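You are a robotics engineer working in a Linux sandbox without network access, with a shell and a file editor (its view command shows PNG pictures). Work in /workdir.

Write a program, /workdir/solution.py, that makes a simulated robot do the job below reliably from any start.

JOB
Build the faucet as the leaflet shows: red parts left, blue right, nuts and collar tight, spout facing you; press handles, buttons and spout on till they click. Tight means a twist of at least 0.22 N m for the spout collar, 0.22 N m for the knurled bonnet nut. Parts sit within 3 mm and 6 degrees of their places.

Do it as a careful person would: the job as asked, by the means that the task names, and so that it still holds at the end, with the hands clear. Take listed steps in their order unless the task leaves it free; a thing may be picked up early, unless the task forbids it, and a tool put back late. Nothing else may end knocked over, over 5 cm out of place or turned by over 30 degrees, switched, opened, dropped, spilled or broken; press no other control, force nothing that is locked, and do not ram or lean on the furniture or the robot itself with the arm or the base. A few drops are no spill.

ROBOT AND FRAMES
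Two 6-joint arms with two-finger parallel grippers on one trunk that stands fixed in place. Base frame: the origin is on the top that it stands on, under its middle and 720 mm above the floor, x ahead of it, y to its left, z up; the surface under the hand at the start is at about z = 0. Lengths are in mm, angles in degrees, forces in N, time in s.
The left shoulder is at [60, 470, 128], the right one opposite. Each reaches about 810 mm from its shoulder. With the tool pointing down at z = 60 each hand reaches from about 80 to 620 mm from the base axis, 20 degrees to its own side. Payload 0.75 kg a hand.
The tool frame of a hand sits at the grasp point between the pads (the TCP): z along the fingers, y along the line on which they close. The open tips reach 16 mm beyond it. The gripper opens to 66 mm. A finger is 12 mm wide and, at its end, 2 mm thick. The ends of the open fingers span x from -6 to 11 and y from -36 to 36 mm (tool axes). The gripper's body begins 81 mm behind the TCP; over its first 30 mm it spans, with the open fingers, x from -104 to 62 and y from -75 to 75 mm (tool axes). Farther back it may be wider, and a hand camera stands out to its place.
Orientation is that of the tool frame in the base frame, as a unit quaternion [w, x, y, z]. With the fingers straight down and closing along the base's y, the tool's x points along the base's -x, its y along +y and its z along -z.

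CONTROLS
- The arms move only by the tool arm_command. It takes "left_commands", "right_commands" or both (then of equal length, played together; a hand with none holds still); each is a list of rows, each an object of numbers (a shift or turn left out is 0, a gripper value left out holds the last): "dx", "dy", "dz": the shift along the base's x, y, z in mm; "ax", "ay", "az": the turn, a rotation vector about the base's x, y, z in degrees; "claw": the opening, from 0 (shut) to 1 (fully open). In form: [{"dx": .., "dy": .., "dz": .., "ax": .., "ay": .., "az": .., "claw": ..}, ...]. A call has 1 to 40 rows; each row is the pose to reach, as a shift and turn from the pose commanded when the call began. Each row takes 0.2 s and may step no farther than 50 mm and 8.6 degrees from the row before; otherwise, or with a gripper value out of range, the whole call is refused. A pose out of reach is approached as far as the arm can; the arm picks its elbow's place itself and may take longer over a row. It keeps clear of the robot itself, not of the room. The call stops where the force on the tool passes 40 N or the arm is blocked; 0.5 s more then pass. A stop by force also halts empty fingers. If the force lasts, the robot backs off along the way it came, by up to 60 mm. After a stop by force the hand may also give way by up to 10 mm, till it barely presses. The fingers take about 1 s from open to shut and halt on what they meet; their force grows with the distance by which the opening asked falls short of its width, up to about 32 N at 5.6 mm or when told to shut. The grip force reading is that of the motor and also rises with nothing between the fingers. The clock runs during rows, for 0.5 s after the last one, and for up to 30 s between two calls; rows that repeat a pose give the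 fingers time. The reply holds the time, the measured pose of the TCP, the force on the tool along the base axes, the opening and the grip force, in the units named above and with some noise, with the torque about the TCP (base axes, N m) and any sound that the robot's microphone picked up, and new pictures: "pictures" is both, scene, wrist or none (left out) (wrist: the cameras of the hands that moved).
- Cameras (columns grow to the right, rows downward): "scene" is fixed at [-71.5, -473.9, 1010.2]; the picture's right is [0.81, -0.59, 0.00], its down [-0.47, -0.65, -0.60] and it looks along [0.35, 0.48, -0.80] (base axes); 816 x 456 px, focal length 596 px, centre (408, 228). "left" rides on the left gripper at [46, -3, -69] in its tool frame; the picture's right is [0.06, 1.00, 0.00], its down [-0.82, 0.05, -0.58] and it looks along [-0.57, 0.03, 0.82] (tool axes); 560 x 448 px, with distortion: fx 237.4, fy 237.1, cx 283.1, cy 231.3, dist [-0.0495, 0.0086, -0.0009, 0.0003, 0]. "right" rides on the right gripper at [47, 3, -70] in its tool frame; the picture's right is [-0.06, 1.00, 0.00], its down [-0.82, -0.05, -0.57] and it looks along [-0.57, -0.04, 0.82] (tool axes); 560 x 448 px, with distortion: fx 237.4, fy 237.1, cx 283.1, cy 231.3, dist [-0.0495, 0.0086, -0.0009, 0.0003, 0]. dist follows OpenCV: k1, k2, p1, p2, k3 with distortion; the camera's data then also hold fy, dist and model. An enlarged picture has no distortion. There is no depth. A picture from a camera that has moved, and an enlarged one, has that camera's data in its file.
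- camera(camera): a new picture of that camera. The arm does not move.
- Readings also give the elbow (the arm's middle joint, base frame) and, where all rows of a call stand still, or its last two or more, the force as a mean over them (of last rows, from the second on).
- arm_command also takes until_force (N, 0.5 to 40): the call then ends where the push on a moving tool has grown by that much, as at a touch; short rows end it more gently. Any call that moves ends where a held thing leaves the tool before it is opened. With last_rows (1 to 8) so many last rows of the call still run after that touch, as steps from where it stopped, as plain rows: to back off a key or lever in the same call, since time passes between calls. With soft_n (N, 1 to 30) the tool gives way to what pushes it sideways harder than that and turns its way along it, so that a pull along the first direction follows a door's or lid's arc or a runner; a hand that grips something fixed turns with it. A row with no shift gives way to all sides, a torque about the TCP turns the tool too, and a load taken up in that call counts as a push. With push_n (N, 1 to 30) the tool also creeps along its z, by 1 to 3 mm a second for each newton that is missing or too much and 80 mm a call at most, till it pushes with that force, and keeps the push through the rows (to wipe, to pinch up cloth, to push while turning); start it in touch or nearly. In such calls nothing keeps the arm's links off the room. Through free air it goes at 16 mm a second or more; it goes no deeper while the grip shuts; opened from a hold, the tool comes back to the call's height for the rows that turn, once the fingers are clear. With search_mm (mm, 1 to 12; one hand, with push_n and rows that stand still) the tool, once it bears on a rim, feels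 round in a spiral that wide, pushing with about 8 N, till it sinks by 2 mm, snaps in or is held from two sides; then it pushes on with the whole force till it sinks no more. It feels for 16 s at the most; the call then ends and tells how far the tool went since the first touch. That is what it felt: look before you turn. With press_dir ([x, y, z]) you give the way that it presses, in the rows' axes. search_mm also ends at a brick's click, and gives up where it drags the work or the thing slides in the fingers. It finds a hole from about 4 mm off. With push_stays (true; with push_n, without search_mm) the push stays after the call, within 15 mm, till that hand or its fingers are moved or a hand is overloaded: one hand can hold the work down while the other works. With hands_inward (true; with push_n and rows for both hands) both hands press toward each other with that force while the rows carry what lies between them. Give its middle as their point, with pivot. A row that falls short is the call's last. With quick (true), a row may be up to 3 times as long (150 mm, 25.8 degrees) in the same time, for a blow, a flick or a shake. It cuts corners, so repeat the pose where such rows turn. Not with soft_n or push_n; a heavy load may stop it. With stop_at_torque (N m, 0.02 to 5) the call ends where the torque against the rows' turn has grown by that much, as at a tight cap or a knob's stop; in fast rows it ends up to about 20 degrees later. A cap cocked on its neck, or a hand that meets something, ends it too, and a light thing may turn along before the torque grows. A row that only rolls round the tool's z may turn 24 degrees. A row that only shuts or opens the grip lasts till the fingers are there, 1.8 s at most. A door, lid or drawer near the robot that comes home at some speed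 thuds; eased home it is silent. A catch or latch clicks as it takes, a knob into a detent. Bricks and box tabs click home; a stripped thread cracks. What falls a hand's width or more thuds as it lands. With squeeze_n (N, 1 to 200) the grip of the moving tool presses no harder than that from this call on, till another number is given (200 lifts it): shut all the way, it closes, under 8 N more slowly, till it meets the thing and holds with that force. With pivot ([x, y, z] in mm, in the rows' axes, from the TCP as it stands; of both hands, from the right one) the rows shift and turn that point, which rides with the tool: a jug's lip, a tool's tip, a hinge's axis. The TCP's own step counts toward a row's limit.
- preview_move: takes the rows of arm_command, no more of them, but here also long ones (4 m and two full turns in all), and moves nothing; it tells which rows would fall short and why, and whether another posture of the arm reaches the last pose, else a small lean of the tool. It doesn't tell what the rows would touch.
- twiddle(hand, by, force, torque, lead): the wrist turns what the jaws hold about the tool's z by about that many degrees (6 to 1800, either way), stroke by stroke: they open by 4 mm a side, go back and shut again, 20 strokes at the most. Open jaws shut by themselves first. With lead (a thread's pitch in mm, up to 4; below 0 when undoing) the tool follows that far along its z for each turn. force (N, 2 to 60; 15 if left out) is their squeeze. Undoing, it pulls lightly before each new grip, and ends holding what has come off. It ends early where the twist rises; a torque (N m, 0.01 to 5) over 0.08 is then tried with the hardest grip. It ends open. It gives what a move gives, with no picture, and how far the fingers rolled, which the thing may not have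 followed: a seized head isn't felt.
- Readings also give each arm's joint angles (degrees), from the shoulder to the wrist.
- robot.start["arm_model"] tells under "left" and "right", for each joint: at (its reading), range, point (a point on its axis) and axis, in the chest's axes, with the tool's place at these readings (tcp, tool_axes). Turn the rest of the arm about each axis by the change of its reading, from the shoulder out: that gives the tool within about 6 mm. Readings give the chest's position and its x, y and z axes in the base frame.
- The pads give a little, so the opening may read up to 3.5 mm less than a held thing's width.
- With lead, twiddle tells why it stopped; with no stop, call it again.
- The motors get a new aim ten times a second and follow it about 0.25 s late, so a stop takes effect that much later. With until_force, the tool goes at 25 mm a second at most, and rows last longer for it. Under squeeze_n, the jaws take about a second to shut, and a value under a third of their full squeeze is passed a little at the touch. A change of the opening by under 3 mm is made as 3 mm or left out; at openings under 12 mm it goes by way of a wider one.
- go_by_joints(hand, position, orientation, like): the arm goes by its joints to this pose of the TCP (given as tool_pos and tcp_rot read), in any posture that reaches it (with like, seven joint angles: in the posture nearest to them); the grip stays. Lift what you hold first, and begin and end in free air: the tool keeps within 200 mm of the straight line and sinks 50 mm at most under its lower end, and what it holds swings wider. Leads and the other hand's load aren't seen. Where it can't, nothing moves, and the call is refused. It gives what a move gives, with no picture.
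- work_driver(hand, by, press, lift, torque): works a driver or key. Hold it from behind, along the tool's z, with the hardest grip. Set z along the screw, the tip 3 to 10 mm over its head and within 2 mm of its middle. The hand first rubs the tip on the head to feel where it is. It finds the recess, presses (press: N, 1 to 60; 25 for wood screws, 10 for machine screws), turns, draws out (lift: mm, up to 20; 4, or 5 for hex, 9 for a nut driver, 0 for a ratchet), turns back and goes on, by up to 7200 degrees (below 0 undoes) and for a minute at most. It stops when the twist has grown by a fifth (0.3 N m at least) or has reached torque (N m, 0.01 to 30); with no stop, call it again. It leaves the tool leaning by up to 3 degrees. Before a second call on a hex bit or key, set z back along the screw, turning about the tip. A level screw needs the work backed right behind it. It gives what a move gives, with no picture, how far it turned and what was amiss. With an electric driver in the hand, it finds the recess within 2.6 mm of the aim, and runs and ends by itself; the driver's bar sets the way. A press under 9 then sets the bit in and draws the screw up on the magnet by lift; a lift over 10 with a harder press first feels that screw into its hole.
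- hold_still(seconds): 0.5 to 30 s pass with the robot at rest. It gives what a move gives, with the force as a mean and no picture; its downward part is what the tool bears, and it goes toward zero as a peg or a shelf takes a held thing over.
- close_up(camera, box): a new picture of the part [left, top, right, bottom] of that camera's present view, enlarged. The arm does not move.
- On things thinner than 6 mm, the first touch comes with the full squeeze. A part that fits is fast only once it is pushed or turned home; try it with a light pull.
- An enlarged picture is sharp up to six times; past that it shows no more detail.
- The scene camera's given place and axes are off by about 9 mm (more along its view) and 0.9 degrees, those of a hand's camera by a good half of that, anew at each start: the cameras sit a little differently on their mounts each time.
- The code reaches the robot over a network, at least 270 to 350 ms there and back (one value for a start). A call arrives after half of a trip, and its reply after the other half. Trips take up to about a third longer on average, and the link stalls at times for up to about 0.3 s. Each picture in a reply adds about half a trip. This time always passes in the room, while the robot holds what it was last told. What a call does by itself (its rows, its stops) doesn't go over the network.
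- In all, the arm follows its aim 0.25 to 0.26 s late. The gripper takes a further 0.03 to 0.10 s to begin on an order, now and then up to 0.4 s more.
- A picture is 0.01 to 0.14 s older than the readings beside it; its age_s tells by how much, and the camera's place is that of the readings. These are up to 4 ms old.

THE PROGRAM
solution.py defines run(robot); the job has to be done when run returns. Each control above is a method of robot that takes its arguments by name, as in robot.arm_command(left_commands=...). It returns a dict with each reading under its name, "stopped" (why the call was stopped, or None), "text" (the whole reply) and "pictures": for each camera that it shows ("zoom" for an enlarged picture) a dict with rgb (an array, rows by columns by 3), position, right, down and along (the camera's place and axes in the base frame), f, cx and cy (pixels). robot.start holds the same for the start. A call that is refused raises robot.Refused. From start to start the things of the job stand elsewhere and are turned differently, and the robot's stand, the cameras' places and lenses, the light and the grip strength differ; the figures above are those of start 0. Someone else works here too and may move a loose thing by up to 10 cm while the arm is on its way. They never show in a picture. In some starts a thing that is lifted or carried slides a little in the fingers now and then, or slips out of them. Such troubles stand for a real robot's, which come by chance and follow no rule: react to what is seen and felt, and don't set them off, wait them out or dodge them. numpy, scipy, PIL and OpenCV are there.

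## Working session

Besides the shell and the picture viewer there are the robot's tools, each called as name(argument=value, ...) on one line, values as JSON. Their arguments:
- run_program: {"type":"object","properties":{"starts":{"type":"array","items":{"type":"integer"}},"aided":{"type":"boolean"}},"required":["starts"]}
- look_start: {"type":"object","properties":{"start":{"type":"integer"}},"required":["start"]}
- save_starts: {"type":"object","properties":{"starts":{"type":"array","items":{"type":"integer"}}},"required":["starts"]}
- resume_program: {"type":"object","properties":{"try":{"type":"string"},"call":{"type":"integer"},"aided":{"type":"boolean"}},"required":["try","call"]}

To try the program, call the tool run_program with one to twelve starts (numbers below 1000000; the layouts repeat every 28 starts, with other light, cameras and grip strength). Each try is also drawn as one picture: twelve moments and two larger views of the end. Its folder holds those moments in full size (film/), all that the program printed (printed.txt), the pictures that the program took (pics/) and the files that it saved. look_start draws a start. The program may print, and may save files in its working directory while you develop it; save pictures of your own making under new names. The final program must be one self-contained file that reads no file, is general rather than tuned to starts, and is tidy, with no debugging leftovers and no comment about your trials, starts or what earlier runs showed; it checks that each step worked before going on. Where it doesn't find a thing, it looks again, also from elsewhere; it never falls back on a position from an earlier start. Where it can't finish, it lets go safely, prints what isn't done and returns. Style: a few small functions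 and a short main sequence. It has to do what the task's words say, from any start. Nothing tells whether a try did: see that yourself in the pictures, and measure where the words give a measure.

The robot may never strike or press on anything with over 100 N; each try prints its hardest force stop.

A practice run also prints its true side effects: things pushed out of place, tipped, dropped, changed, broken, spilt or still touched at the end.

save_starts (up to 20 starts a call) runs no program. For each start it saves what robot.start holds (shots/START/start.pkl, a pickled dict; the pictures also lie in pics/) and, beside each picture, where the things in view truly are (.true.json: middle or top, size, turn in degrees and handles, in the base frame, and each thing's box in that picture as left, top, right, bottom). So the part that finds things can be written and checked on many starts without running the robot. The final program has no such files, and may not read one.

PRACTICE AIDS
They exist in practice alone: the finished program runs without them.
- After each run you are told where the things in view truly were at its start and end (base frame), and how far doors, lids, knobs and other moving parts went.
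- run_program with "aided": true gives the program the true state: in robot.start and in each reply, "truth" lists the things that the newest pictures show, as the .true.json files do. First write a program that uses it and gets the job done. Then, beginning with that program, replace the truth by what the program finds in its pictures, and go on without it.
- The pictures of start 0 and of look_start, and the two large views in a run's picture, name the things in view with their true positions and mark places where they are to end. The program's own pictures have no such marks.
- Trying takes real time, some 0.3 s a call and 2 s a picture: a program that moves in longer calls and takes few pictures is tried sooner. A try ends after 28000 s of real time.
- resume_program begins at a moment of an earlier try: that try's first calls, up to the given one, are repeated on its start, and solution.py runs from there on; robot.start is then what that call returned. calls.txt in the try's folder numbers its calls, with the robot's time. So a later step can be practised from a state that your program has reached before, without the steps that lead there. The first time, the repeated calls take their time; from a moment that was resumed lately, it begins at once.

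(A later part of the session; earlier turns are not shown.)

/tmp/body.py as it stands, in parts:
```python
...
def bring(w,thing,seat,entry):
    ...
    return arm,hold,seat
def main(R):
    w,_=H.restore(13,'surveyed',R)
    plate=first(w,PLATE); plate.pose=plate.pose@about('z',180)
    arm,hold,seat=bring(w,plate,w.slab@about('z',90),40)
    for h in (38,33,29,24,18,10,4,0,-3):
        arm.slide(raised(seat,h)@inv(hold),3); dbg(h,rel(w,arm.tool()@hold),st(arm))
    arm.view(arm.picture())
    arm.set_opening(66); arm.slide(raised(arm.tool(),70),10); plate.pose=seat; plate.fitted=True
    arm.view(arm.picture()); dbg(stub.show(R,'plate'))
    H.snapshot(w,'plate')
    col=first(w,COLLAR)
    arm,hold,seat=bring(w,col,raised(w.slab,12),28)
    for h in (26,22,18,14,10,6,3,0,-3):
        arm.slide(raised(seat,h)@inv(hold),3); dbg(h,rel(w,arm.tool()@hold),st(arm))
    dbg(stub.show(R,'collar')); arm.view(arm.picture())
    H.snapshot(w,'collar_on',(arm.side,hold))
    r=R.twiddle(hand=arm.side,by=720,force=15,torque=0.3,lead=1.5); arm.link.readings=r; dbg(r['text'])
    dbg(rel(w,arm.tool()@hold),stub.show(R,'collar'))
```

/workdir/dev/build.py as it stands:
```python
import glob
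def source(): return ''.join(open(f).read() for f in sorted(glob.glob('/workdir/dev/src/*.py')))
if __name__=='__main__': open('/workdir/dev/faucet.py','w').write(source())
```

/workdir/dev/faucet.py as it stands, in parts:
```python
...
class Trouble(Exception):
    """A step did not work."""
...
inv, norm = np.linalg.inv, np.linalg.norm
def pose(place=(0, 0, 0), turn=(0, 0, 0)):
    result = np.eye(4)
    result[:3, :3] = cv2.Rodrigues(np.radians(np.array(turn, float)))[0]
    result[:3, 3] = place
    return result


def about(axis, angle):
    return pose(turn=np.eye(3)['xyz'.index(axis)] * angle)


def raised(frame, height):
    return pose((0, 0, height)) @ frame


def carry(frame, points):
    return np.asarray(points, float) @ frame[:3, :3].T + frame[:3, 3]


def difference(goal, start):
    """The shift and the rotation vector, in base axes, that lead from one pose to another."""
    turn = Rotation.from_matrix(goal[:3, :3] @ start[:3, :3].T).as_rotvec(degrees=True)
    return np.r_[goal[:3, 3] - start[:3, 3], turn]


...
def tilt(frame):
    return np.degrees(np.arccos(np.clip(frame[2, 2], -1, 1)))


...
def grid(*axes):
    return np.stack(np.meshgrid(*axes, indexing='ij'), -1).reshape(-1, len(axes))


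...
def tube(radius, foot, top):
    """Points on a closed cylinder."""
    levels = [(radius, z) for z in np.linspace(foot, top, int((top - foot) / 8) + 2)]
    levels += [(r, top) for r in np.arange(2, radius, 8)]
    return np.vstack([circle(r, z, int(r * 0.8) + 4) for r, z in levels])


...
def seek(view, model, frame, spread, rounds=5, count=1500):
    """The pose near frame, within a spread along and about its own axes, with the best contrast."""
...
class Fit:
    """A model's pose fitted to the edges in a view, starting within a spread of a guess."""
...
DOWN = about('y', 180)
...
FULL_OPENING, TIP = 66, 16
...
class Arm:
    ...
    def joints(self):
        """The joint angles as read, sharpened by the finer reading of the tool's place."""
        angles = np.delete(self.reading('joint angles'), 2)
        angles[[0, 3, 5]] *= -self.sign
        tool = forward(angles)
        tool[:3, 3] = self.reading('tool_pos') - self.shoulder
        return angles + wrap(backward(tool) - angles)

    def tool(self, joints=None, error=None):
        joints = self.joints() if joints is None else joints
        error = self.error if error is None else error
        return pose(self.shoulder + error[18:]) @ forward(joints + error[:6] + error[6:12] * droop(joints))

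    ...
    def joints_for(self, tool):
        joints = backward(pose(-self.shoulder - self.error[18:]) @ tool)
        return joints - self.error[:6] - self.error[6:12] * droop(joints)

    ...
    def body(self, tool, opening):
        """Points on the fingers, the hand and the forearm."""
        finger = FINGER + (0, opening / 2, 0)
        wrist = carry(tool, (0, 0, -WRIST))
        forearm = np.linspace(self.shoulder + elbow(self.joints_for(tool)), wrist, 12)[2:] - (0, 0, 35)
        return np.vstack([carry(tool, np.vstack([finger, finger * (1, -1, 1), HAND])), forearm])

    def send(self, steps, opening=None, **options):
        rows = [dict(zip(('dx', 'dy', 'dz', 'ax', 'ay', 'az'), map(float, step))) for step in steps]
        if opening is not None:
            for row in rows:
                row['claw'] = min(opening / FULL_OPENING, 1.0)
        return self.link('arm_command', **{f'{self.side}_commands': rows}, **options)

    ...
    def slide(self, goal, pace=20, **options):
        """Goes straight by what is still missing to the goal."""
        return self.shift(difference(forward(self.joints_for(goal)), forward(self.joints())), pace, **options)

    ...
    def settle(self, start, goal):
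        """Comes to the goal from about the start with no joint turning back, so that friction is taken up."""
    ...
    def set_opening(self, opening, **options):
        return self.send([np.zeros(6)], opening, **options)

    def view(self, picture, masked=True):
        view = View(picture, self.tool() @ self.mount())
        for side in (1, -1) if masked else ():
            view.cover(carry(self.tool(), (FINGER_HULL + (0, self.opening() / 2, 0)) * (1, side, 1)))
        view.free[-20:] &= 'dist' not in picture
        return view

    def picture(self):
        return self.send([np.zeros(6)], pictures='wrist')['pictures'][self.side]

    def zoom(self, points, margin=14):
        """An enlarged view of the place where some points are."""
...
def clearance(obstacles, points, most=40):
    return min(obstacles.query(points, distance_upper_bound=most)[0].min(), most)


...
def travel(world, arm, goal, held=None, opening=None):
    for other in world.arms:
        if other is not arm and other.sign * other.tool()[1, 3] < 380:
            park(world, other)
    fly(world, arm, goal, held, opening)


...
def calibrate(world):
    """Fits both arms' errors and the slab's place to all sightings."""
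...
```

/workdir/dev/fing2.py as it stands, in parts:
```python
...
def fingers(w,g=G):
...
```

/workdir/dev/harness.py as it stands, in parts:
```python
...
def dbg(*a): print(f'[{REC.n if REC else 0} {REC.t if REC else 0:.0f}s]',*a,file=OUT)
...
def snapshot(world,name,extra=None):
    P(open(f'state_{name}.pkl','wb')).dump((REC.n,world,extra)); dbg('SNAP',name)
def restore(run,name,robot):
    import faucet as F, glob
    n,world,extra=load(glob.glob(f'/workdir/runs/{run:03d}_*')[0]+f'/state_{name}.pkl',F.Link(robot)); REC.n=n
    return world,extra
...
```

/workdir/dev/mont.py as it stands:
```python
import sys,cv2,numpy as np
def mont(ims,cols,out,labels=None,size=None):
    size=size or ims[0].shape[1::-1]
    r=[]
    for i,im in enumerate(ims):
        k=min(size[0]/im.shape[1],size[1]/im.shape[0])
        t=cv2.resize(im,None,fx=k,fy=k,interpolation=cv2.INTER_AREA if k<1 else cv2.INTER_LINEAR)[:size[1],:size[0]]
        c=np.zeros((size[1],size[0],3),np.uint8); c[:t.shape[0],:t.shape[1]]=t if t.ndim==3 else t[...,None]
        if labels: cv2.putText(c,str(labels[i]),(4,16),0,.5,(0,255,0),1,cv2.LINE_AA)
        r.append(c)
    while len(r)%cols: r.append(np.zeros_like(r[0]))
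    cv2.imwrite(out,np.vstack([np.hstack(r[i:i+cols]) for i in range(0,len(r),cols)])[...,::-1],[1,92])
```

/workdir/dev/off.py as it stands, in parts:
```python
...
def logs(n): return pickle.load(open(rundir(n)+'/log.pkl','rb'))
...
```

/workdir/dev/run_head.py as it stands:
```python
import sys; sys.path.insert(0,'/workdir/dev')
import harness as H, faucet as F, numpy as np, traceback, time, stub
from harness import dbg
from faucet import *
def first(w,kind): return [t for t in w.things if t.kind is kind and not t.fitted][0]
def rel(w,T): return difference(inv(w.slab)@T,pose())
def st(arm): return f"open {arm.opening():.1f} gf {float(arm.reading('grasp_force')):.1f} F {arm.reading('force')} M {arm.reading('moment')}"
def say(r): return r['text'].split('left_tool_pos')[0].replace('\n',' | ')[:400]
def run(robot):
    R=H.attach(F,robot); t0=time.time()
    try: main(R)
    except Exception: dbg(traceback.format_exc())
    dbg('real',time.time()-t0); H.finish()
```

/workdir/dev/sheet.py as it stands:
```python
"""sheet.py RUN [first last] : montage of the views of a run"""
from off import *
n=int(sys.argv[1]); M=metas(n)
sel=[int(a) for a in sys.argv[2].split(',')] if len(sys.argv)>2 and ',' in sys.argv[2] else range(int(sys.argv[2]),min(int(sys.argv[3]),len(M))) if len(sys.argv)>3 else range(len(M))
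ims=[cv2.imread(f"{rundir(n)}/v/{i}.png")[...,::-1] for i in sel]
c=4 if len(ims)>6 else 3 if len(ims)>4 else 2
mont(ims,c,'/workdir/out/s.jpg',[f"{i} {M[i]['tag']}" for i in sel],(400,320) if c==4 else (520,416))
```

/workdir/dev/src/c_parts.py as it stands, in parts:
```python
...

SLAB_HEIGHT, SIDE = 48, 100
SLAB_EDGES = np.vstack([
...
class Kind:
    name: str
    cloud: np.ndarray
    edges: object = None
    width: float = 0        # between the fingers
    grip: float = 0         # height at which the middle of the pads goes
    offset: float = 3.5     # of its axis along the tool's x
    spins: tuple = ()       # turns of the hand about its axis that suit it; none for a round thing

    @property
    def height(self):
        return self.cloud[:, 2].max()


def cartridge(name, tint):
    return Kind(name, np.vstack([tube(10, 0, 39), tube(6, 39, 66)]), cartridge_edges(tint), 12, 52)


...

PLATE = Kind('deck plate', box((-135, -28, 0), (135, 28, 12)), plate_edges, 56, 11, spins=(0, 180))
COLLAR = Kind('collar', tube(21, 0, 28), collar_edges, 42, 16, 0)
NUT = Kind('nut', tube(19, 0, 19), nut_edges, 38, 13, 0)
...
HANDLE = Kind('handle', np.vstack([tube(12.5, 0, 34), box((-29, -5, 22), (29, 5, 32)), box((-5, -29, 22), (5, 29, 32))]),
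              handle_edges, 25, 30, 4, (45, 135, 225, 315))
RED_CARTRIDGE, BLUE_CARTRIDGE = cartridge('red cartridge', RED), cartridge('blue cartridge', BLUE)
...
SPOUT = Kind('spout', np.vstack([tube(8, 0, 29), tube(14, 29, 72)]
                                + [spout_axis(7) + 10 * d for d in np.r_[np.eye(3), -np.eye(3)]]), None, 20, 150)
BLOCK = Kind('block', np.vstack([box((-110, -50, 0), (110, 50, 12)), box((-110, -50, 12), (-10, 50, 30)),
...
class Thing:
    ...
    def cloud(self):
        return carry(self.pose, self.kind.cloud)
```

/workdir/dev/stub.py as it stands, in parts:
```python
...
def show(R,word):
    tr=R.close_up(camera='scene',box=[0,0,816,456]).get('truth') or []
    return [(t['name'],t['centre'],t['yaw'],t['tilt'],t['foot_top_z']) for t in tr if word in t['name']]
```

View /workdir/out/s.jpg

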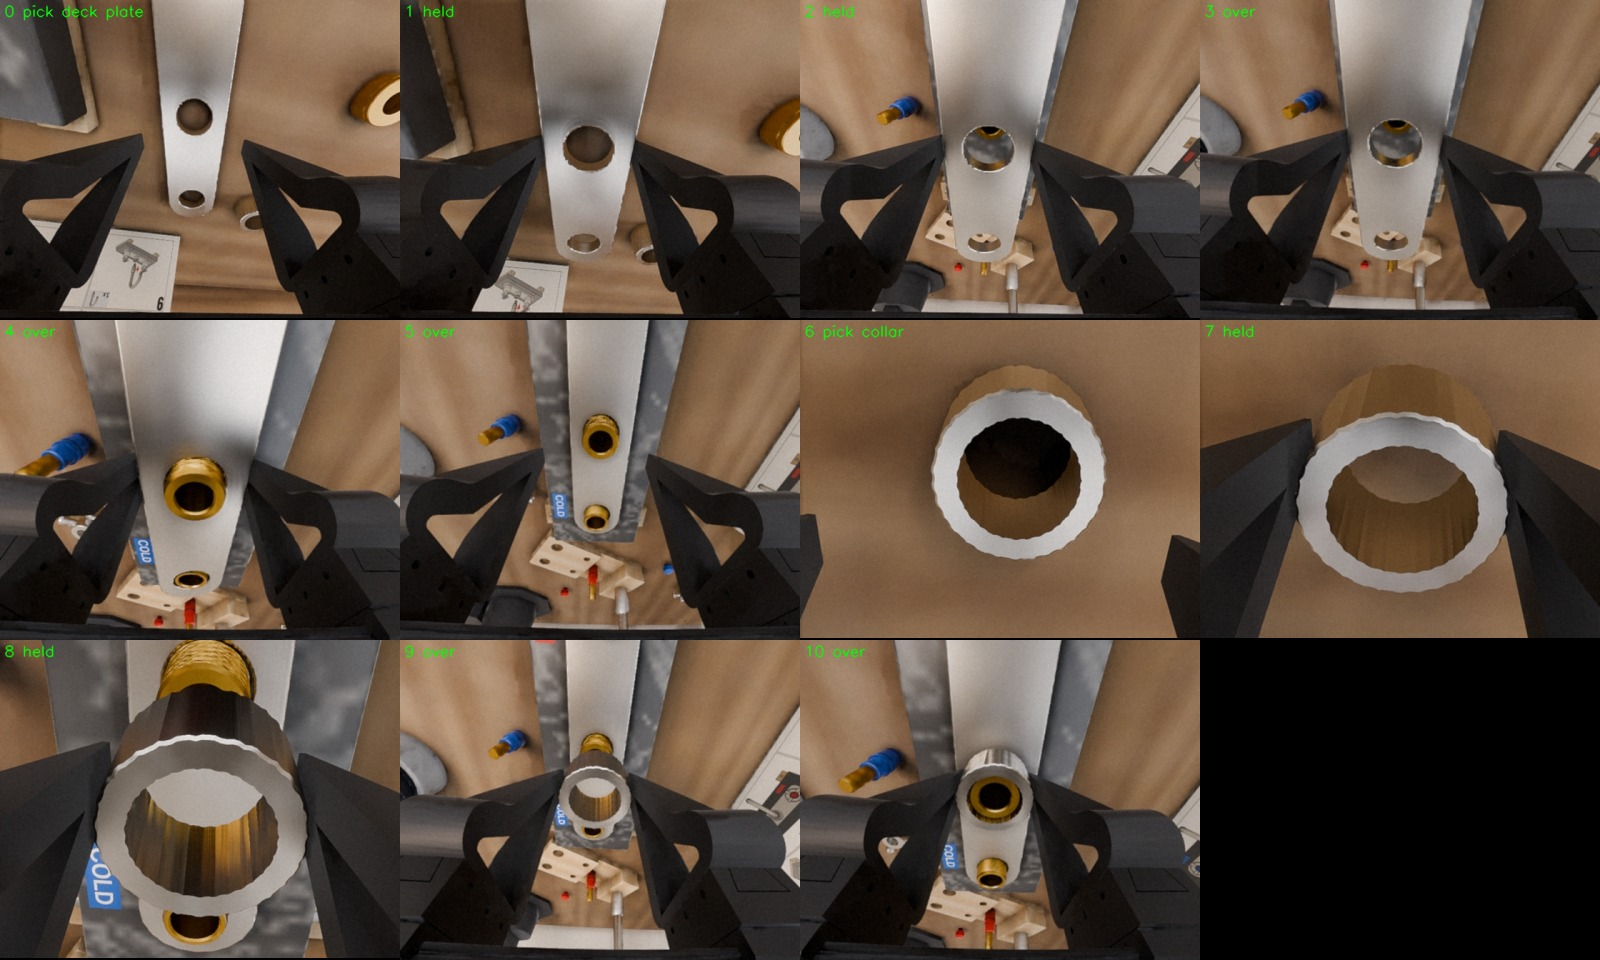

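```bash
cd /workdir && sed -i 's/^SLAB_HEIGHT, SIDE = 48, 100/SLAB_HEIGHT, SIDE = 50, 100/' dev/src/c_parts.py && python3 - <<'EOF'
s=open('/tmp/body.py').read()
i=s.index('def main(R):')
s=s[:i]+'''def feel(w,arm,hold,push=8,search=4,rows=3):
    r=arm.send([np.zeros(6)]*rows,push_n=push,search_mm=search); dbg('feel',rel(w,arm.tool()@hold),st(arm),r['text'].split('chest axes')[1].split('\\n',1)[1:])
def tw(w,arm,hold,**k):
    j=arm.joints(); r=arm.link('twiddle',hand=arm.side,**k); dbg('twiddle',j,arm.joints(),rel(w,arm.tool()@hold)[:3],st(arm),r['text'].split('chest axes')[1].split('\\n',1)[1:])
def main(R):
    w,_=H.restore(13,'surveyed',R); calibrate(w); dbg(w.arms[0].error,w.slab[:3,3])
    plate=first(w,PLATE); plate.pose=plate.pose@about('z',180)
    arm,hold,seat=bring(w,plate,w.slab@about('z',90),40)
    H.snapshot(w,'plate_over',(arm.side,hold,seat))
    feel(w,arm,hold)
    if rel(w,arm.tool()@hold)[2]>5: feel(w,arm,hold)
    arm.view(arm.picture())
    arm.set_opening(66); dbg('opened',rel(w,arm.tool()@hold)); arm.slide(raised(arm.tool(),70),10); plate.pose=seat; plate.fitted=True
    arm.view(arm.picture()); dbg(stub.show(R,'plate'))
    H.snapshot(w,'plate')
    col=first(w,COLLAR)
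    arm,hold,seat=bring(w,col,raised(w.slab,12),28)
    feel(w,arm,hold)
    dbg(stub.show(R,'collar')); arm.view(arm.picture())
    H.snapshot(w,'collar_on',(arm.side,hold))
    for by in (90,360,720):
        tw(w,arm,hold,by=by,force=15,torque=0.3,lead=1.5); dbg(stub.show(R,'collar'))
'''
open('/tmp/body.py','w').write(s)
EOF
python3 dev/build.py; cat dev/run_head.py /tmp/body.py > solution.py
```

```text
(no output)
```

resume_program(try="013_start0", call=77, aided=true)

```text
start 0: the program ran to its end; ended at 466 s after 64 calls; force stops 0; side effects: none; picture: runs/015_start0/film.png
truly, at the start (base frame, mm): faucet deck plate middle [337.0, 312.0, 6.0], turned 7.0 degrees; red valve cartridge middle [285.0, -239.0, 45.0], turned -23.0 degrees; handle dome middle [17.0, 174.0, 16.0], turned -166.0 degrees; blue valve cartridge middle [179.0, 49.0, 33.0], turned -166.0 degrees; handle dome middle [42.0, 336.0, 16.0], turned 7.0 degrees; spout collar middle [446.0, 408.0, 14.0], turned -158.0 degrees; knurled bonnet nut middle [410.0, 571.0, 10.0], turned 143.0 degrees; cross handle middle [514.0, -337.0, 17.0], turned -85.0 degrees; knurled bonnet nut middle [295.0, 464.0, 10.0], turned -134.0 degrees; cross handle middle [170.0, -38.0, 17.0], turned 60.0 degrees; blue index button middle [451.0, -247.0, 9.0], turned -62.0 degrees; gooseneck spout middle [318.0, -328.0, 120.0], turned -31.0 degrees; faucet parts block middle [275.0, -236.0, 20.0], turned -121.0 degrees; leaflet middle [617.0, 107.0, 133.0], turned -92.0 degrees
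truly, at the end (base frame, mm): faucet deck plate middle [284.0, 60.0, 56.0], turned -90.0 degrees; red valve cartridge middle [285.0, -239.0, 45.0], turned -23.0 degrees; handle dome middle [17.0, 174.0, 16.0], turned -166.0 degrees; blue valve cartridge middle [179.0, 49.0, 33.0], turned -166.0 degrees; handle dome middle [42.0, 336.0, 16.0], turned 7.0 degrees; spout collar middle [285.0, 60.0, 77.0], turned -127.0 degrees; knurled bonnet nut middle [410.0, 571.0, 10.0], turned 143.0 degrees; cross handle middle [514.0, -337.0, 17.0], turned -85.0 degrees; red index button middle [215.0, -369.0, 9.0], turned -102.0 degrees; knurled bonnet nut middle [295.0, 464.0, 10.0], turned -134.0 degrees; cross handle middle [170.0, -38.0, 17.0], turned 60.0 degrees; blue index button middle [451.0, -247.0, 9.0], turned -62.0 degrees; gooseneck spout middle [318.0, -328.0, 120.0], turned -31.0 degrees; faucet parts block middle [275.0, -236.0, 20.0], turned -121.0 degrees; leaflet middle [617.0, 107.0, 133.0], turned -92.0 degrees
```

```bash
cd /workdir && cat runs/015_start0/dbg.txt
```

```text
[77 0s] [ -0.12   0.23  -0.29   1.79   1.8   -0.9   -0.    -0.1    0.15   0.02   0.05   0.     5.24   3.66 -12.    -0.28  -0.3   -0.07   0.09  -1.1    0.58] [281.75  62.17  50.  ]
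[77 0s] [(np.float64(7.098588370769804), 'left', 180, 0), (np.float64(8.182166292502163), 'left', 0, 0), (inf, 'right', 0, 0)]
[79 233s]    fit v 0 plate_edges share 0.83 87 at [331.36 314.25   0.75] moved [ 0.59  0.5   0.51 -0.03  0.19 -0.13]
[90 249s] picked open 55.2 gf 31.8 F [-3.4  1.   4.5] M [-0.19 -0.32 -0.02] [ 1.84  0.89  1.76 -0.49  0.4   0.3 ]
[92 250s]    fit v 1 plate_edges share 0.68 67 at [326.56 316.57  20.32] moved [-0.32 -0.11  0.54 -1.08  0.23 -0.06]
[92 250s] hold open 55.2 gf 31.4 F [ 1.2 -0.5 -7.6] M [-0.15 -0.19  0.08] [ 1.45  0.29  1.98 -0.23 -0.91  0.23]
[94 256s]    fit v 2 plate_edges share 0.58 57 at [284.93  61.63 122.21] moved [-0.05  0.06  0.27 -0.23  0.67 -0.07]
[94 256s] hold open 55.2 gf 32.2 F [-6.6 11.7 -3.9] M [-0.24 -0.16  0.02] [ 1.11  0.29  2.23 -0.5  -1.17  0.09]
[103 268s] over [-0.17 -1.12 44.23 -0.15 -0.05 89.92] open 55.2 gf 31.8 F [-1.4  3.3 -2.6] M [0.19 0.08 0.05]
[103 268s] SNAP plate_over
[104 283s]   STOP arm_command stopped in row 3 (left hand): it sank and bears again, or is held from two sides; the commanded pose is now the measured one
[104 283s] feel [-0.45  0.06 -0.75 -2.07  0.55 89.89] open 55.2 gf 31.4 F [-1.8  3.4 -2.5] M [-0.24 -0.11  0.02] ['stopped in row 3 (left hand): it sank and bears again, or is held from two sides; the commanded pose is now the measured one']
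[106 285s] opened [-0.45  0.16 -0.65 -2.07  0.55 89.89]
[109 289s] [('faucet deck plate', [284.0, 60.0, 56.0], -90.0, 0, [50.0, 62.0])]
[109 289s] SNAP plate
[109 289s] [(np.float64(2.5160110494754404), 'left', 0, 270), (np.float64(2.526402983951315), 'left', 330, 300), (np.float64(2.5506191149995656), 'left', 30, 240)]
[112 297s]    fit v 6 collar_edges share 0.74 71 at [440.4  411.11   2.  ] moved [-0.   -0.17  0.52  0.   -0.01  0.  ]
[123 313s] picked open 40.5 gf 31.1 F [ 2.8 -1.   6.4] M [ 0.25  0.23 -0.05] [ 0.64  1.07 -1.48 -0.33  0.16 -0.03]
[125 315s]    fit v 7 collar_edges share 0.65 53 at [433.78 411.81  17.52] moved [ 0.18  0.06 -0.34  0.    0.43 -0.  ]
[125 315s] hold open 40.3 gf 31.4 F [ 1.1  0.5 -7.4] M [-0.12 -0.26  0.08] [ 0.46  0.4  -0.64 -0.52 -0.22 -0.03]
[127 320s]    fit v 8 collar_edges share 0.56 45 at [286.95  63.37 127.48] moved [-0.1   0.14  0.35 -0.06  0.27 -0.02]
[127 320s] hold open 40.3 gf 31.3 F [-6.9 11.6 -3.1] M [-0.21 -0.16  0.02] [-0.25  0.41 -0.59 -0.54 -2.55 -0.01]
[132 327s] over [ -0.37   0.1   43.94   0.19   0.34 -89.97] open 40.3 gf 31.2 F [ 1.3 -2.   2.5] M [ 0.28  0.02 -0.03]
[133 330s]   STOP arm_command stopped in row 3 (left hand): it sank and bears again, or is held from two sides; the commanded pose is now the measured one
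[133 330s] feel [  0.3   -1.18  32.56  -0.04  -0.41 -89.9 ] open 39.9 gf 30.5 F [-0.4  1.6 -1.1] M [-0.19 -0.12  0.02] ['stopped in row 3 (left hand): it sank and bears again, or is held from two sides; the commanded pose is now the measured one']
[134 330s] [('spout collar', [285.0, 58.0, 95.0], 108.0, 10, [77.0, 113.0])]
[135 332s] SNAP collar_on
[136 341s] twiddle [-61.72  24.67  78.73  -1.    76.9   28.37] [-61.73  24.67  78.77  -0.9   77.06 118.17] [-0.45 -0.45 32.39] open 61.1 gf 0.0 F [-3.5  6.4 -2.4] M [-0.21 -0.12  0.03] ['fingers rolled: 90.0\nstrokes: 2']
[137 341s] [('spout collar', [285.0, 60.0, 80.0], 20.0, 0, [67.0, 94.0])]
[138 390s] twiddle [-61.73  24.67  78.77  -0.9   77.06 118.17] [-61.63  24.49  79.17  -0.9   76.64  85.17] [ 0.43  0.11 31.76] open 61.1 gf 0.0 F [-0.3  1.3 -1. ] M [-0.17 -0.09 -0.03] ['fingers rolled: 360.0\nstrokes: 5']
[139 390s] [('spout collar', [285.0, 60.0, 79.0], 20.0, 0, [65.0, 93.0])]
[140 465s] twiddle [-61.63  24.49  79.17  -0.9   76.64  85.17] [-62.24  25.16  81.19   0.2   74.05 160.96] [-1.3   1.04 16.22] open 65.9 gf 0.0 F [ 3.3 -7.4  1. ] M [0.13 0.18 0.04] ['fingers rolled: 512.0\nstrokes: 5']
[141 465s] [('spout collar', [285.0, 60.0, 77.0], -127.0, 0, [63.0, 90.0])]
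[141 465s] real 83.57702374458313
```

```bash
cd /workdir/dev && cat > /tmp/a.py <<'EOF'
from off import *
for n,name,kw,r in logs(15):
    if name=='twiddle' or 'search_mm' in kw: print(n,{k:v for k,v in kw.items() if 'commands' not in k},{k:v for k,v in r.items() if not k.startswith(('right','chest','text','truth'))},[l for l in r['text'].split('\n') if not l.startswith(('left','right','chest','time'))])
EOF
PYTHONPATH=. python3 /tmp/a.py
```

```text
Traceback (most recent call last):
  File "/tmp/a.py", line 1, in <module>
    from off import *
  File "/workdir/dev/off.py", line 3, in <module>
    import numpy as np, cv2, build
ModuleNotFoundError: No module named 'cv2'
```

View /workdir/runs/015_start0/film.png

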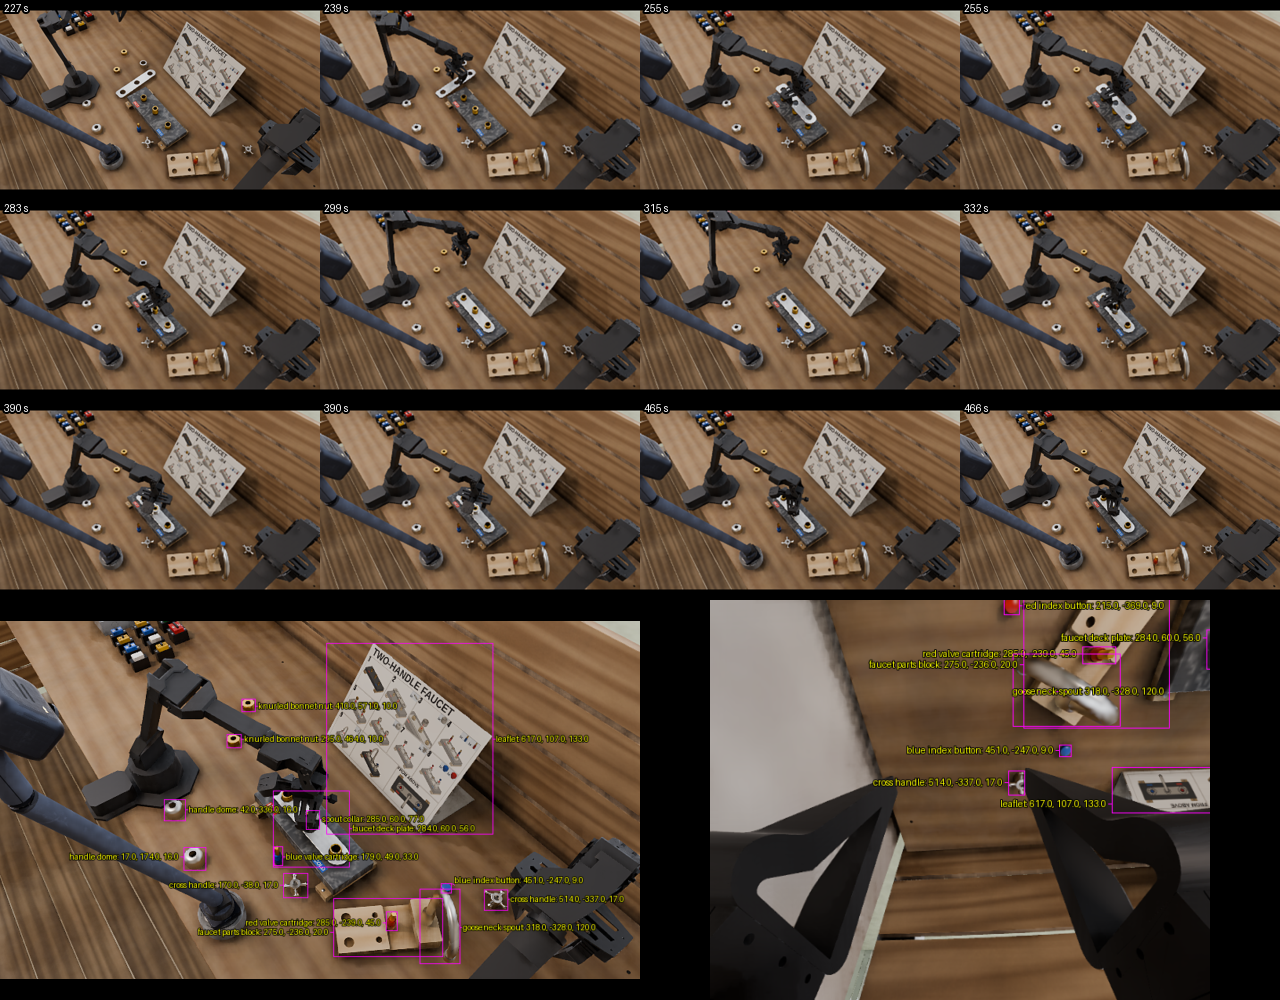

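```bash
cd /workdir/dev && cat > /usr/local/bin/py <<'EOF'
#!/bin/bash
PYTHONPATH=/workdir/dev:$PYTHONPATH exec python3 "$@"
EOF
chmod +x /usr/local/bin/py 2>/dev/null || echo nochmod; ls -la /usr/local/bin/py; PYTHONPATH=/workdir/dev:$PYTHONPATH python3 /tmp/a.py
```

```text
nochmod
104 {'push_n': 8, 'search_mm': 4} {'stopped': 'stopped in row 3 (left hand): it sank and bears again, or is held from two sides; the commanded pose is now the measured one', 'time': 282.9, 'left_tool_pos': [279.3, 51.6, 71.0], 'left_tcp_rot': [0.018, 0.704, 0.709, -0.019], 'left_force': [-1.8, 3.4, -2.5], 'left_mean force': [1.37, -3.34, 8.3], 'left_moment': [-0.24, -0.11, 0.02], 'left_grip_width': 55.2, 'left_grasp_force': 31.4, 'left_joint angles': [61.7, 25.3, 0.0, 84.9, 1.6, 67.3, -28.6], 'left_elbow': [146.0, 309.9, 373.8], "left joints allow a turn about the tool's z of": [140.0, -200.0], 'the left tool went since the first touch': [-2.5, 4.6, -40.9], 'stopped in row 3 (left hand)': 'it sank and bears again, or is held from two sides; the commanded pose is now the measured one'} ['the left tool went since the first touch: [-2.5, 4.6, -40.9]', 'stopped in row 3 (left hand): it sank and bears again, or is held from two sides; the commanded pose is now the measured one']
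133 {'push_n': 8, 'search_mm': 4} {'stopped': 'stopped in row 3 (left hand): it sank and bears again, or is held from two sides; the commanded pose is now the measured one', 'time': 330.3, 'left_tool_pos': [279.9, 54.0, 106.1], 'left_tcp_rot': [-0.004, 0.706, 0.708, -0.008], 'left_force': [-0.4, 1.6, -1.1], 'left_mean force': [1.36, -1.85, 7.52], 'left_moment': [-0.19, -0.12, 0.02], 'left_grip_width': 39.9, 'left_grasp_force': 30.5, 'left_joint angles': [61.7, 24.7, 0.0, 78.8, 1.0, 76.8, -28.4], 'left_elbow': [145.1, 312.1, 376.0], "left joints allow a turn about the tool's z of": [140.0, -200.0], 'the left tool went since the first touch': [0.7, 0.4, -6.0], 'stopped in row 3 (left hand)': 'it sank and bears again, or is held from two sides; the commanded pose is now the measured one'} ['the left tool went since the first touch: [0.7, 0.4, -6.0]', 'stopped in row 3 (left hand): it sank and bears again, or is held from two sides; the commanded pose is now the measured one']
136 {'hand': 'left', 'by': 90, 'force': 15, 'torque': 0.3, 'lead': 1.5} {'stopped': None, 'time': 340.8, 'left_tool_pos': [279.8, 54.8, 105.9], 'left_tcp_rot': [0.0, 1.0, 0.003, -0.009], 'left_force': [-3.5, 6.4, -2.4], 'left_mean force': [-3.02, 5.52, -1.62], 'left_moment': [-0.21, -0.12, 0.03], 'left_grip_width': 61.1, 'left_grasp_force': 0.0, 'left_joint angles': [61.7, 24.7, 0.0, 78.8, 0.9, 77.0, -118.2], 'left_elbow': [145.1, 312.1, 376.0], 'fingers rolled': 90.0, 'strokes': 2} ['fingers rolled: 90.0', 'strokes: 2']
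138 {'hand': 'left', 'by': 360, 'force': 15, 'torque': 0.3, 'lead': 1.5} {'stopped': None, 'time': 390.2, 'left_tool_pos': [280.4, 55.5, 105.3], 'left_tcp_rot': [-0.001, 0.958, 0.288, -0.009], 'left_force': [-0.3, 1.3, -1.0], 'left_mean force': [-0.91, 1.21, -0.49], 'left_moment': [-0.17, -0.09, -0.03], 'left_grip_width': 61.1, 'left_grasp_force': 0.0, 'left_joint angles': [61.6, 24.6, 0.0, 79.1, 0.9, 76.6, -85.2], 'left_elbow': [145.1, 312.1, 376.0], 'fingers rolled': 360.0, 'strokes': 5} ['fingers rolled: 360.0', 'strokes: 5']
140 {'hand': 'left', 'by': 720, 'force': 15, 'torque': 0.3, 'lead': 1.5} {'stopped': None, 'time': 465.4, 'left_tool_pos': [278.7, 55.9, 89.6], 'left_tcp_rot': [-0.003, 0.93, -0.367, -0.001], 'left_force': [3.3, -7.4, 1.0], 'left_mean force': [4.22, -7.27, 1.36], 'left_moment': [0.13, 0.18, 0.04], 'left_grip_width': 65.9, 'left_grasp_force': 0.0, 'left_joint angles': [62.3, 25.2, 0.0, 81.2, -0.2, 74.0, -160.9], 'left_elbow': [145.0, 309.0, 373.8], 'fingers rolled': 512.0, 'strokes': 5} ['fingers rolled: 512.0', 'strokes: 5']bash: /usr/local/bin/py: No such file or directory
ls: cannot access '/usr/local/bin/py': No such file or directory
```

```bash
cd /workdir && cat > dev/py <<'EOF'
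#!/bin/bash
PYTHONPATH=/workdir/dev:$PYTHONPATH exec python3 "$@"
EOF
chmod +x dev/py; python3 - <<'EOF'
s=open('/tmp/body.py').read()
i=s.index('def main(R):')
open('/workdir/dev/run_mech.py','w').write(s[:i])
open('/tmp/body.py','w').write('''def main(R):
    w,(side,hold)=H.restore(15,'collar_on',R); arm=w.arms[0]; R.n=141; arm.set_opening(66)
    arm.view(arm.picture())
    for by in (720,720,360):
        tw(w,arm,hold,by=by,force=15,torque=0.3,lead=1.5); dbg(stub.show(R,'collar'))
    arm.view(arm.picture())
    arm.slide(raised(arm.tool(),70),10)
    arm.view(arm.picture()); arm.zoom(carry(w.slab,tube(25,0,45)))
    c=first(w,COLLAR); c.pose=raised(w.slab,12); c.fitted=True
    H.snapshot(w,'collar')
''')
EOF
cat dev/run_head.py dev/run_mech.py /tmp/body.py > solution.py
```

```text
(no output)
```

resume_program(try="015_start0", call=141, aided=true)

```text
start 0: the program ran to its end; ended at 566 s after 12 calls; force stops 0; side effects: none; picture: runs/016_start0/film.png
truly, at the start (base frame, mm): faucet deck plate middle [337.0, 312.0, 6.0], turned 7.0 degrees; red valve cartridge middle [285.0, -239.0, 45.0], turned -23.0 degrees; handle dome middle [17.0, 174.0, 16.0], turned -166.0 degrees; blue valve cartridge middle [179.0, 49.0, 33.0], turned -166.0 degrees; handle dome middle [42.0, 336.0, 16.0], turned 7.0 degrees; spout collar middle [446.0, 408.0, 14.0], turned -158.0 degrees; knurled bonnet nut middle [410.0, 571.0, 10.0], turned 143.0 degrees; cross handle middle [514.0, -337.0, 17.0], turned -85.0 degrees; knurled bonnet nut middle [295.0, 464.0, 10.0], turned -134.0 degrees; cross handle middle [170.0, -38.0, 17.0], turned 60.0 degrees; blue index button middle [451.0, -247.0, 9.0], turned -62.0 degrees; gooseneck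 spout middle [318.0, -328.0, 120.0], turned -31.0 degrees; faucet parts block middle [275.0, -236.0, 20.0], turned -121.0 degrees; leaflet middle [617.0, 107.0, 133.0], turned -92.0 degrees
truly, at the end (base frame, mm): faucet deck plate middle [284.0, 60.0, 56.0], turned -90.0 degrees; red valve cartridge middle [285.0, -239.0, 45.0], turned -23.0 degrees; handle dome middle [17.0, 174.0, 16.0], turned -166.0 degrees; blue valve cartridge middle [179.0, 49.0, 33.0], turned -166.0 degrees; handle dome middle [42.0, 336.0, 16.0], turned 7.0 degrees; spout collar middle [285.0, 60.0, 76.0], turned 4.0 degrees; knurled bonnet nut middle [410.0, 571.0, 10.0], turned 143.0 degrees; cross handle middle [514.0, -337.0, 17.0], turned -85.0 degrees; red index button middle [215.0, -369.0, 9.0], turned -102.0 degrees; knurled bonnet nut middle [295.0, 464.0, 10.0], turned -134.0 degrees; cross handle middle [170.0, -38.0, 17.0], turned 60.0 degrees; blue index button middle [451.0, -247.0, 9.0], turned -62.0 degrees; gooseneck spout middle [318.0, -328.0, 120.0], turned -31.0 degrees; faucet parts block middle [275.0, -236.0, 20.0], turned -121.0 degrees; leaflet middle [617.0, 107.0, 133.0], turned -92.0 degrees
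```

```bash
cd /workdir && cat runs/016_start0/dbg.txt; dev/py dev/sheet.py 16
```

```text
[144 520s]   STOP twiddle the twist at the wrist rose to the torque asked for
[144 520s] twiddle [-62.23  25.04  81.39   0.2   73.88 160.97] [-62.8   25.35  81.     0.6   74.15  98.9 ] [-3.34 -1.1  15.66] open 65.5 gf 0.1 F [-2.2  4.2 -1.5] M [-0.22 -0.1  -0.02] ['fingers rolled: 230.0\nstrokes: 4\nstopped: the twist at the wrist rose to the torque asked for']
[145 520s] [('spout collar', [285.0, 60.0, 76.0], 4.0, 0, [62.0, 89.0])]
[146 535s]   STOP twiddle the twist at the wrist rose to the torque asked for
[146 535s] twiddle [-62.8   25.35  81.     0.6   74.15  98.9 ] [-62.71  25.34  80.88   0.6   74.48 108.69] [-3.05 -0.2  16.38] open 61.7 gf 0.1 F [-2.4  5.4 -1.3] M [-0.21 -0.11 -0.02] ['fingers rolled: 10.0\nstrokes: 2\nstopped: the twist at the wrist rose to the torque asked for']
[147 535s] [('spout collar', [285.0, 60.0, 76.0], 4.0, 0, [62.0, 89.0])]
[148 560s]   STOP twiddle the twist at the wrist rose to the torque asked for
[148 560s] twiddle [-62.71  25.34  80.88   0.6   74.48 108.69] [-62.49  25.42  80.69   0.8   74.49 102.62] [-0.33  0.17 16.69] open 63.0 gf 0.2 F [ 0.  -0.1 -1.2] M [-0.16 -0.05  0.  ] ['fingers rolled: 39.0\nstrokes: 2\nstopped: the twist at the wrist rose to the torque asked for']
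[149 560s] [('spout collar', [285.0, 60.0, 76.0], 4.0, 0, [62.0, 89.0])]
[153 566s] SNAP collar
[153 566s] real 33.490113258361816
```

View /workdir/out/s.jpg

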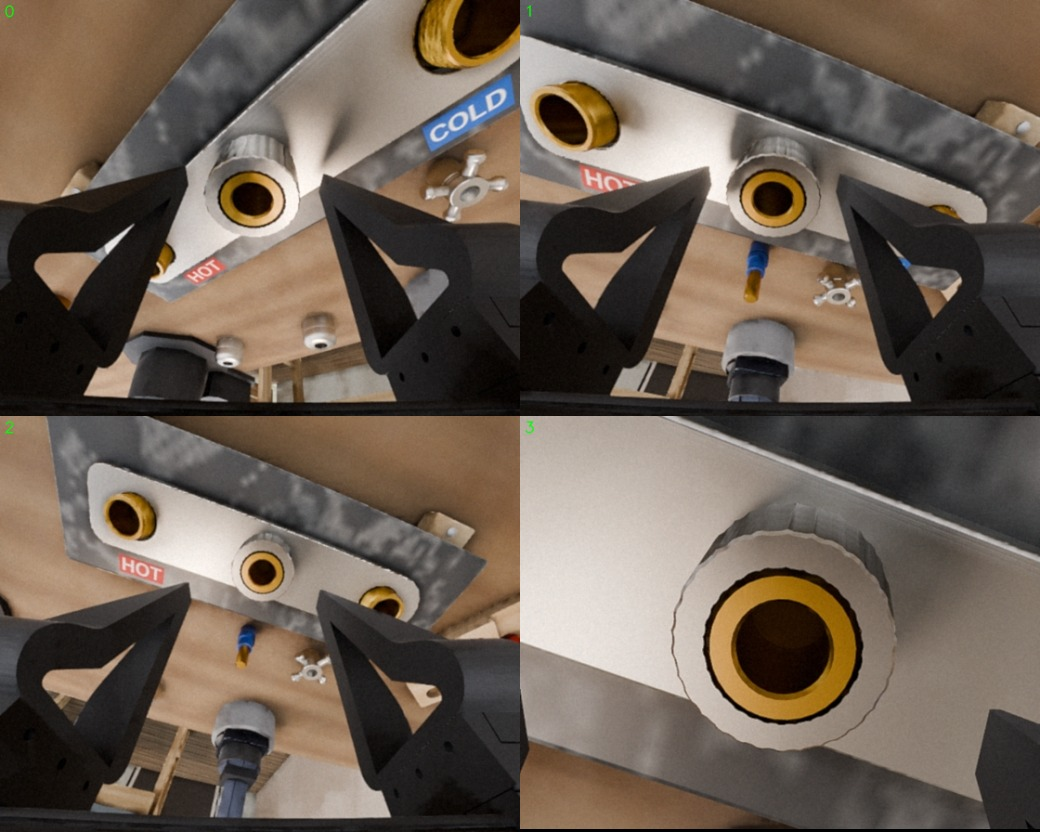

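```bash
cd /workdir && python3 - <<'EOF'
import re
p='dev/src/c_parts.py'; s=open(p).read()
s=s.replace('''    spins: tuple = ()       # turns of the hand about its axis that suit it; none for a round thing
''','''    spins: tuple = (0,)     # turns of the hand about its axis that suit it
    period: int = 15        # the least turn about its axis that makes no difference
''')
s=s.replace('''        return self.cloud[:, 2].max()
''','''        return self.cloud[:, 2].max()

    @property
    def round(self):
        return self.period < 90
''')
s=s.replace("plate_edges, 56, 11, spins=(0, 180))","plate_edges, 56, 11, spins=(0, 180), period=360)")
s=s.replace("handle_edges, 25, 30, 4, (45, 135, 225, 315))","handle_edges, 25, 30, 4, (45,), 90)")
s=s.replace("None, 20, 150)","None, 20, 150,\n             period=360)")
open(p,'w').write(s)
EOF
cat > dev/src/h_handle.py <<'EOF'


# ---------------------------------------------------------------- picking and placing

@dataclass
class Move:
    """One way to carry a thing: by which arm, from where to where, and the tool's pose in its frame."""
    cost: float
    arm: Arm = None
    grip: np.ndarray = None
    source: np.ndarray = None
    goal: np.ndarray = None


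def grip_pose(kind, spin, lean):
    return pose((0, 0, kind.grip)) @ about('z', spin) @ about('y', lean) @ DOWN @ pose((-kind.offset, 0, -8))


def backed(tool, distance):
    return tool @ pose((0, 0, -distance))


def open_width(kind):
    return min(kind.width + 22, FULL_OPENING)


def depth(kind):
    """How far the hand has to back off to be clear of a thing that it gripped."""
    return kind.height - kind.grip + 12


def awkwardness(arm, obstacles, tool, opening):
    """A cost for a pose of the hand: high near obstacles and near the ends of the wrist's range."""
    points, joints = arm.body(tool, opening), arm.joints_for(tool)
    gaps = np.minimum(obstacles.query(points, distance_upper_bound=45)[0], points[:, 2] + 3)
    return (np.exp(-gaps / 3) + 0.02 * np.exp(-gaps / 15)).sum() + (joints[5] / 200) ** 2 + abs(joints[3]) / 100


def best_turn(arm, obstacles, kind, frame, grip, lift):
    """The cost of the handiest of the turns that a thing allows, and its frame turned so."""
    best = np.inf, frame
    for angle in range(0, 360, kind.period):
        turned = frame @ about('z', angle)
        tools = turned @ grip, backed(turned @ grip, depth(kind) + 30), raised(turned @ grip, lift)
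        if all(map(arm.reaches, tools)):
            cost = sum(awkwardness(arm, obstacles, tool, open_width(kind)) for tool in tools[:2])
            best = min(best, (cost, turned), key=lambda option: option[0])
    return best


def best_move(world, obstacles, kind, source, goal, lift):
    best = Move(np.inf)
    for lean, arm, spin in itertools.product((0, 12, -12, 24, -24), world.arms, kind.spins):
        grip, cost = grip_pose(kind, spin, lean), (lean / 7) ** 2
        if cost < best.cost:
            (first, start), (second, end) = (best_turn(arm, obstacles, kind, *place) for place in
                                             ((source, grip, 30), (goal, grip, lift)))
            best = min(best, Move(cost + first + second, arm, grip, start, end), key=lambda move: move.cost)
    return best


def free_spots(obstacles, kind):
    """Places on the table between the arms, those with most room round them first."""
    spots = []
    for x, y, angle in grid(range(100, 440, 20), range(-100, 101, 20), [0] if kind.round else range(0, kind.period, 15)):
        frame = pose((x, y, 0), (0, 0, angle))
        room = clearance(obstacles, carry(frame, kind.cloud[::3]), 60)
        if room > 15:
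            spots.append((room - np.hypot(x - 60, 470 + abs(y)) / 4, frame))
    return [frame for _, frame in sorted(spots, key=lambda spot: -spot[0])]


def plan(world, thing, seat, lift):
    """The next move of a thing: to its seat, or to a spot from which the other arm can take it there."""
    obstacles, kind = world.obstacles([thing]), thing.kind
    best = best_move(world, obstacles, kind, thing.pose, seat, lift)
    direct = best.cost
    for spot in free_spots(obstacles, kind)[:8] if direct > 12 else ():
        move = best_move(world, obstacles, kind, thing.pose, spot, 30)
        move.cost += 6 + best_move(world, obstacles, kind, spot, seat, lift).cost
        best = min(best, move, key=lambda move: move.cost)
    if best.cost == np.inf:
        raise Trouble(f'no way to move the {kind.name}')
    return best, best.cost == direct


def measure(arm, thing, spread):
    """Fits a thing's pose in an enlarged picture; the spread is along and about its own axes."""
    view = arm.zoom(thing.cloud(), 14 + 2 * max(spread[:2]))
    guess = seek(view, thing.kind.edges, thing.pose, spread)
    return Fit(view, thing.kind.edges, guess, np.add(spread, 0.01))


def measure_held(arm, thing, hold):
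    """The thing's pose in the tool's frame, by a look at it between the fingers."""
    thing.pose = arm.tool() @ hold
    fit = measure(arm, thing, (2, 2, 2, 0.2, 0.2, 0 if thing.kind.round else 1))
    return inv(arm.tool()) @ fit.pose


def pick(world, thing, move):
    arm, kind, grip, thing.pose = move.arm, thing.kind, move.grip, move.source
    for _ in range(3):
        travel(world, arm, backed(thing.pose @ grip, depth(kind) + 30), opening=open_width(kind))
        fit = measure(arm, thing, (5, 5, 0.5, 0.3, 0.3, 0 if kind.round else 3))
        if fit.share < 0.4:
            raise Trouble(f'the {kind.name} is not where it was seen')
        shift, thing.pose = norm(fit.pose[:3, 3] - thing.pose[:3, 3]), fit.pose
        if shift < 15:
            break
    tool = thing.pose @ grip
    arm.settle(backed(tool, depth(kind) + 24), backed(tool, depth(kind)))
    arm.slide(backed(tool, 5), 6)
    arm.slide(tool, 2)
    arm.set_opening(0)
    hold = inv(arm.tool()) @ thing.pose
    arm.slide(raised(arm.tool(), 30), 10)
    return measure_held(arm, thing, hold)


def hover(world, arm, thing, hold, place):
    """Brings a held thing to just over a place."""
    thing.pose = arm.tool() @ hold
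    travel(world, arm, raised(place, 28) @ inv(hold), thing)
    hold = measure_held(arm, thing, hold)
    arm.settle(raised(place, 25) @ inv(hold), raised(place, 4) @ inv(hold))
    return hold


def let_go(arm, thing):
    arm.set_opening(open_width(thing.kind))
    arm.slide(backed(arm.tool(), depth(thing.kind) + 25), 8)


def set_down(world, arm, thing, hold, spot):
    hold = hover(world, arm, thing, hold, spot)
    arm.send([np.zeros(6)] * 6, push_n=2, press_dir=[0, 0, -1])
    thing.pose = arm.tool() @ hold
    let_go(arm, thing)
EOF
cat > dev/run_mech.py <<'EOF'
def tail(r): return [l for l in r['text'].split('\n') if not l.startswith(('left','right','chest','time'))]
def feel(w,arm,hold,push=8,search=4,rows=3):
    r=arm.send([np.zeros(6)]*rows,push_n=push,search_mm=search,press_dir=[0,0,-1]); dbg('feel',push,rel(w,arm.tool()@hold),st(arm),tail(r))
def tw(w,arm,hold,**k):
    j=arm.joints(); r=arm.link('twiddle',hand=arm.side,**k); dbg('twiddle',j,arm.joints(),rel(w,arm.tool()@hold)[:3],st(arm),tail(r)); return r
def bring(w,thing,seat,entry):
    while 1:
        t=time.time(); move,direct=plan(w,thing,seat,entry+30); arm=move.arm
        dbg('PLAN',thing.kind.name,arm.side,direct,'cost %.1f'%move.cost,'lean %.0f'%(180-tilt(move.grip)),move.goal[:3,3],'%.1fs'%(time.time()-t))
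        H.TAG[0]=thing.kind.name
        hold=pick(w,thing,move); dbg('picked',st(arm),difference(hold,inv(move.grip)))
        if direct: break
        set_down(w,arm,thing,hold,move.goal); dbg('set down',difference(thing.pose,move.goal),stub.show(H.REC,thing.kind.name.split()[-1]))
    hold=hover(w,arm,thing,hold,raised(move.goal,entry)); dbg('over',rel(w,arm.tool()@hold),difference(hold,inv(move.grip)),st(arm))
    return arm,hold,move.goal
def look(w,arm,seat,h=70): arm.zoom(carry(seat,tube(30,0,h)))
EOF
cat > /tmp/body.py <<'EOF'
def main(R):
    w,_=H.restore(16,'collar',R)
    for kind,y in ((RED_CARTRIDGE,100),(BLUE_CARTRIDGE,-100)):
        t=first(w,kind); arm,hold,seat=bring(w,t,w.slab@pose((0,y,2)),25)
        feel(w,arm,hold); dbg(stub.show(R,'cartridge')); look(w,arm,seat)
        let_go(arm,t); t.pose=seat; t.fitted=True; dbg(stub.show(R,'cartridge')); look(w,arm,seat)
    H.snapshot(w,'carts')
    t=first(w,NUT); arm,hold,seat=bring(w,t,w.slab@pose((0,100,12)),56)
    feel(w,arm,hold); dbg(stub.show(R,'nut')); look(w,arm,seat)
    feel(w,arm,hold); dbg(stub.show(R,'nut')); look(w,arm,seat)
    H.snapshot(w,'nut_on',(arm.side,hold,seat))
EOF
python3 dev/build.py; cat dev/run_head.py dev/run_mech.py /tmp/body.py > solution.py
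```

```text
(no output)
```

resume_program(try="016_start0", call=153, aided=true)

```text
start 0: the program ran to its end; ended at 640 s after 36 calls; force stops 0; side effects: none; picture: runs/017_start0/film.png
truly, at the start (base frame, mm): faucet deck plate middle [337.0, 312.0, 6.0], turned 7.0 degrees; red valve cartridge middle [285.0, -239.0, 45.0], turned -23.0 degrees; handle dome middle [17.0, 174.0, 16.0], turned -166.0 degrees; blue valve cartridge middle [179.0, 49.0, 33.0], turned -166.0 degrees; handle dome middle [42.0, 336.0, 16.0], turned 7.0 degrees; spout collar middle [446.0, 408.0, 14.0], turned -158.0 degrees; knurled bonnet nut middle [410.0, 571.0, 10.0], turned 143.0 degrees; cross handle middle [514.0, -337.0, 17.0], turned -85.0 degrees; knurled bonnet nut middle [295.0, 464.0, 10.0], turned -134.0 degrees; cross handle middle [170.0, -38.0, 17.0], turned 60.0 degrees; blue index button middle [451.0, -247.0, 9.0], turned -62.0 degrees; gooseneck spout middle [318.0, -328.0, 120.0], turned -31.0 degrees; faucet parts block middle [275.0, -236.0, 20.0], turned -121.0 degrees; leaflet middle [617.0, 107.0, 133.0], turned -92.0 degrees
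truly, at the end (base frame, mm): faucet deck plate middle [284.0, 60.0, 56.0], turned -90.0 degrees; red valve cartridge middle [104.0, 81.0, 33.0], turned -52.0 degrees; handle dome middle [17.0, 174.0, 16.0], turned -166.0 degrees; blue valve cartridge middle [179.0, 49.0, 33.0], turned -166.0 degrees; handle dome middle [42.0, 336.0, 16.0], turned 7.0 degrees; spout collar middle [285.0, 60.0, 76.0], turned 4.0 degrees; knurled bonnet nut middle [410.0, 571.0, 10.0], turned 143.0 degrees; cross handle middle [514.0, -337.0, 17.0], turned -85.0 degrees; red index button middle [215.0, -369.0, 9.0], turned -102.0 degrees; knurled bonnet nut middle [295.0, 464.0, 10.0], turned -134.0 degrees; cross handle middle [170.0, -38.0, 17.0], turned 60.0 degrees; blue index button middle [451.0, -247.0, 9.0], turned -62.0 degrees; gooseneck spout middle [318.0, -328.0, 120.0], turned -31.0 degrees; faucet parts block middle [275.0, -236.0, 20.0], turned -121.0 degrees
```

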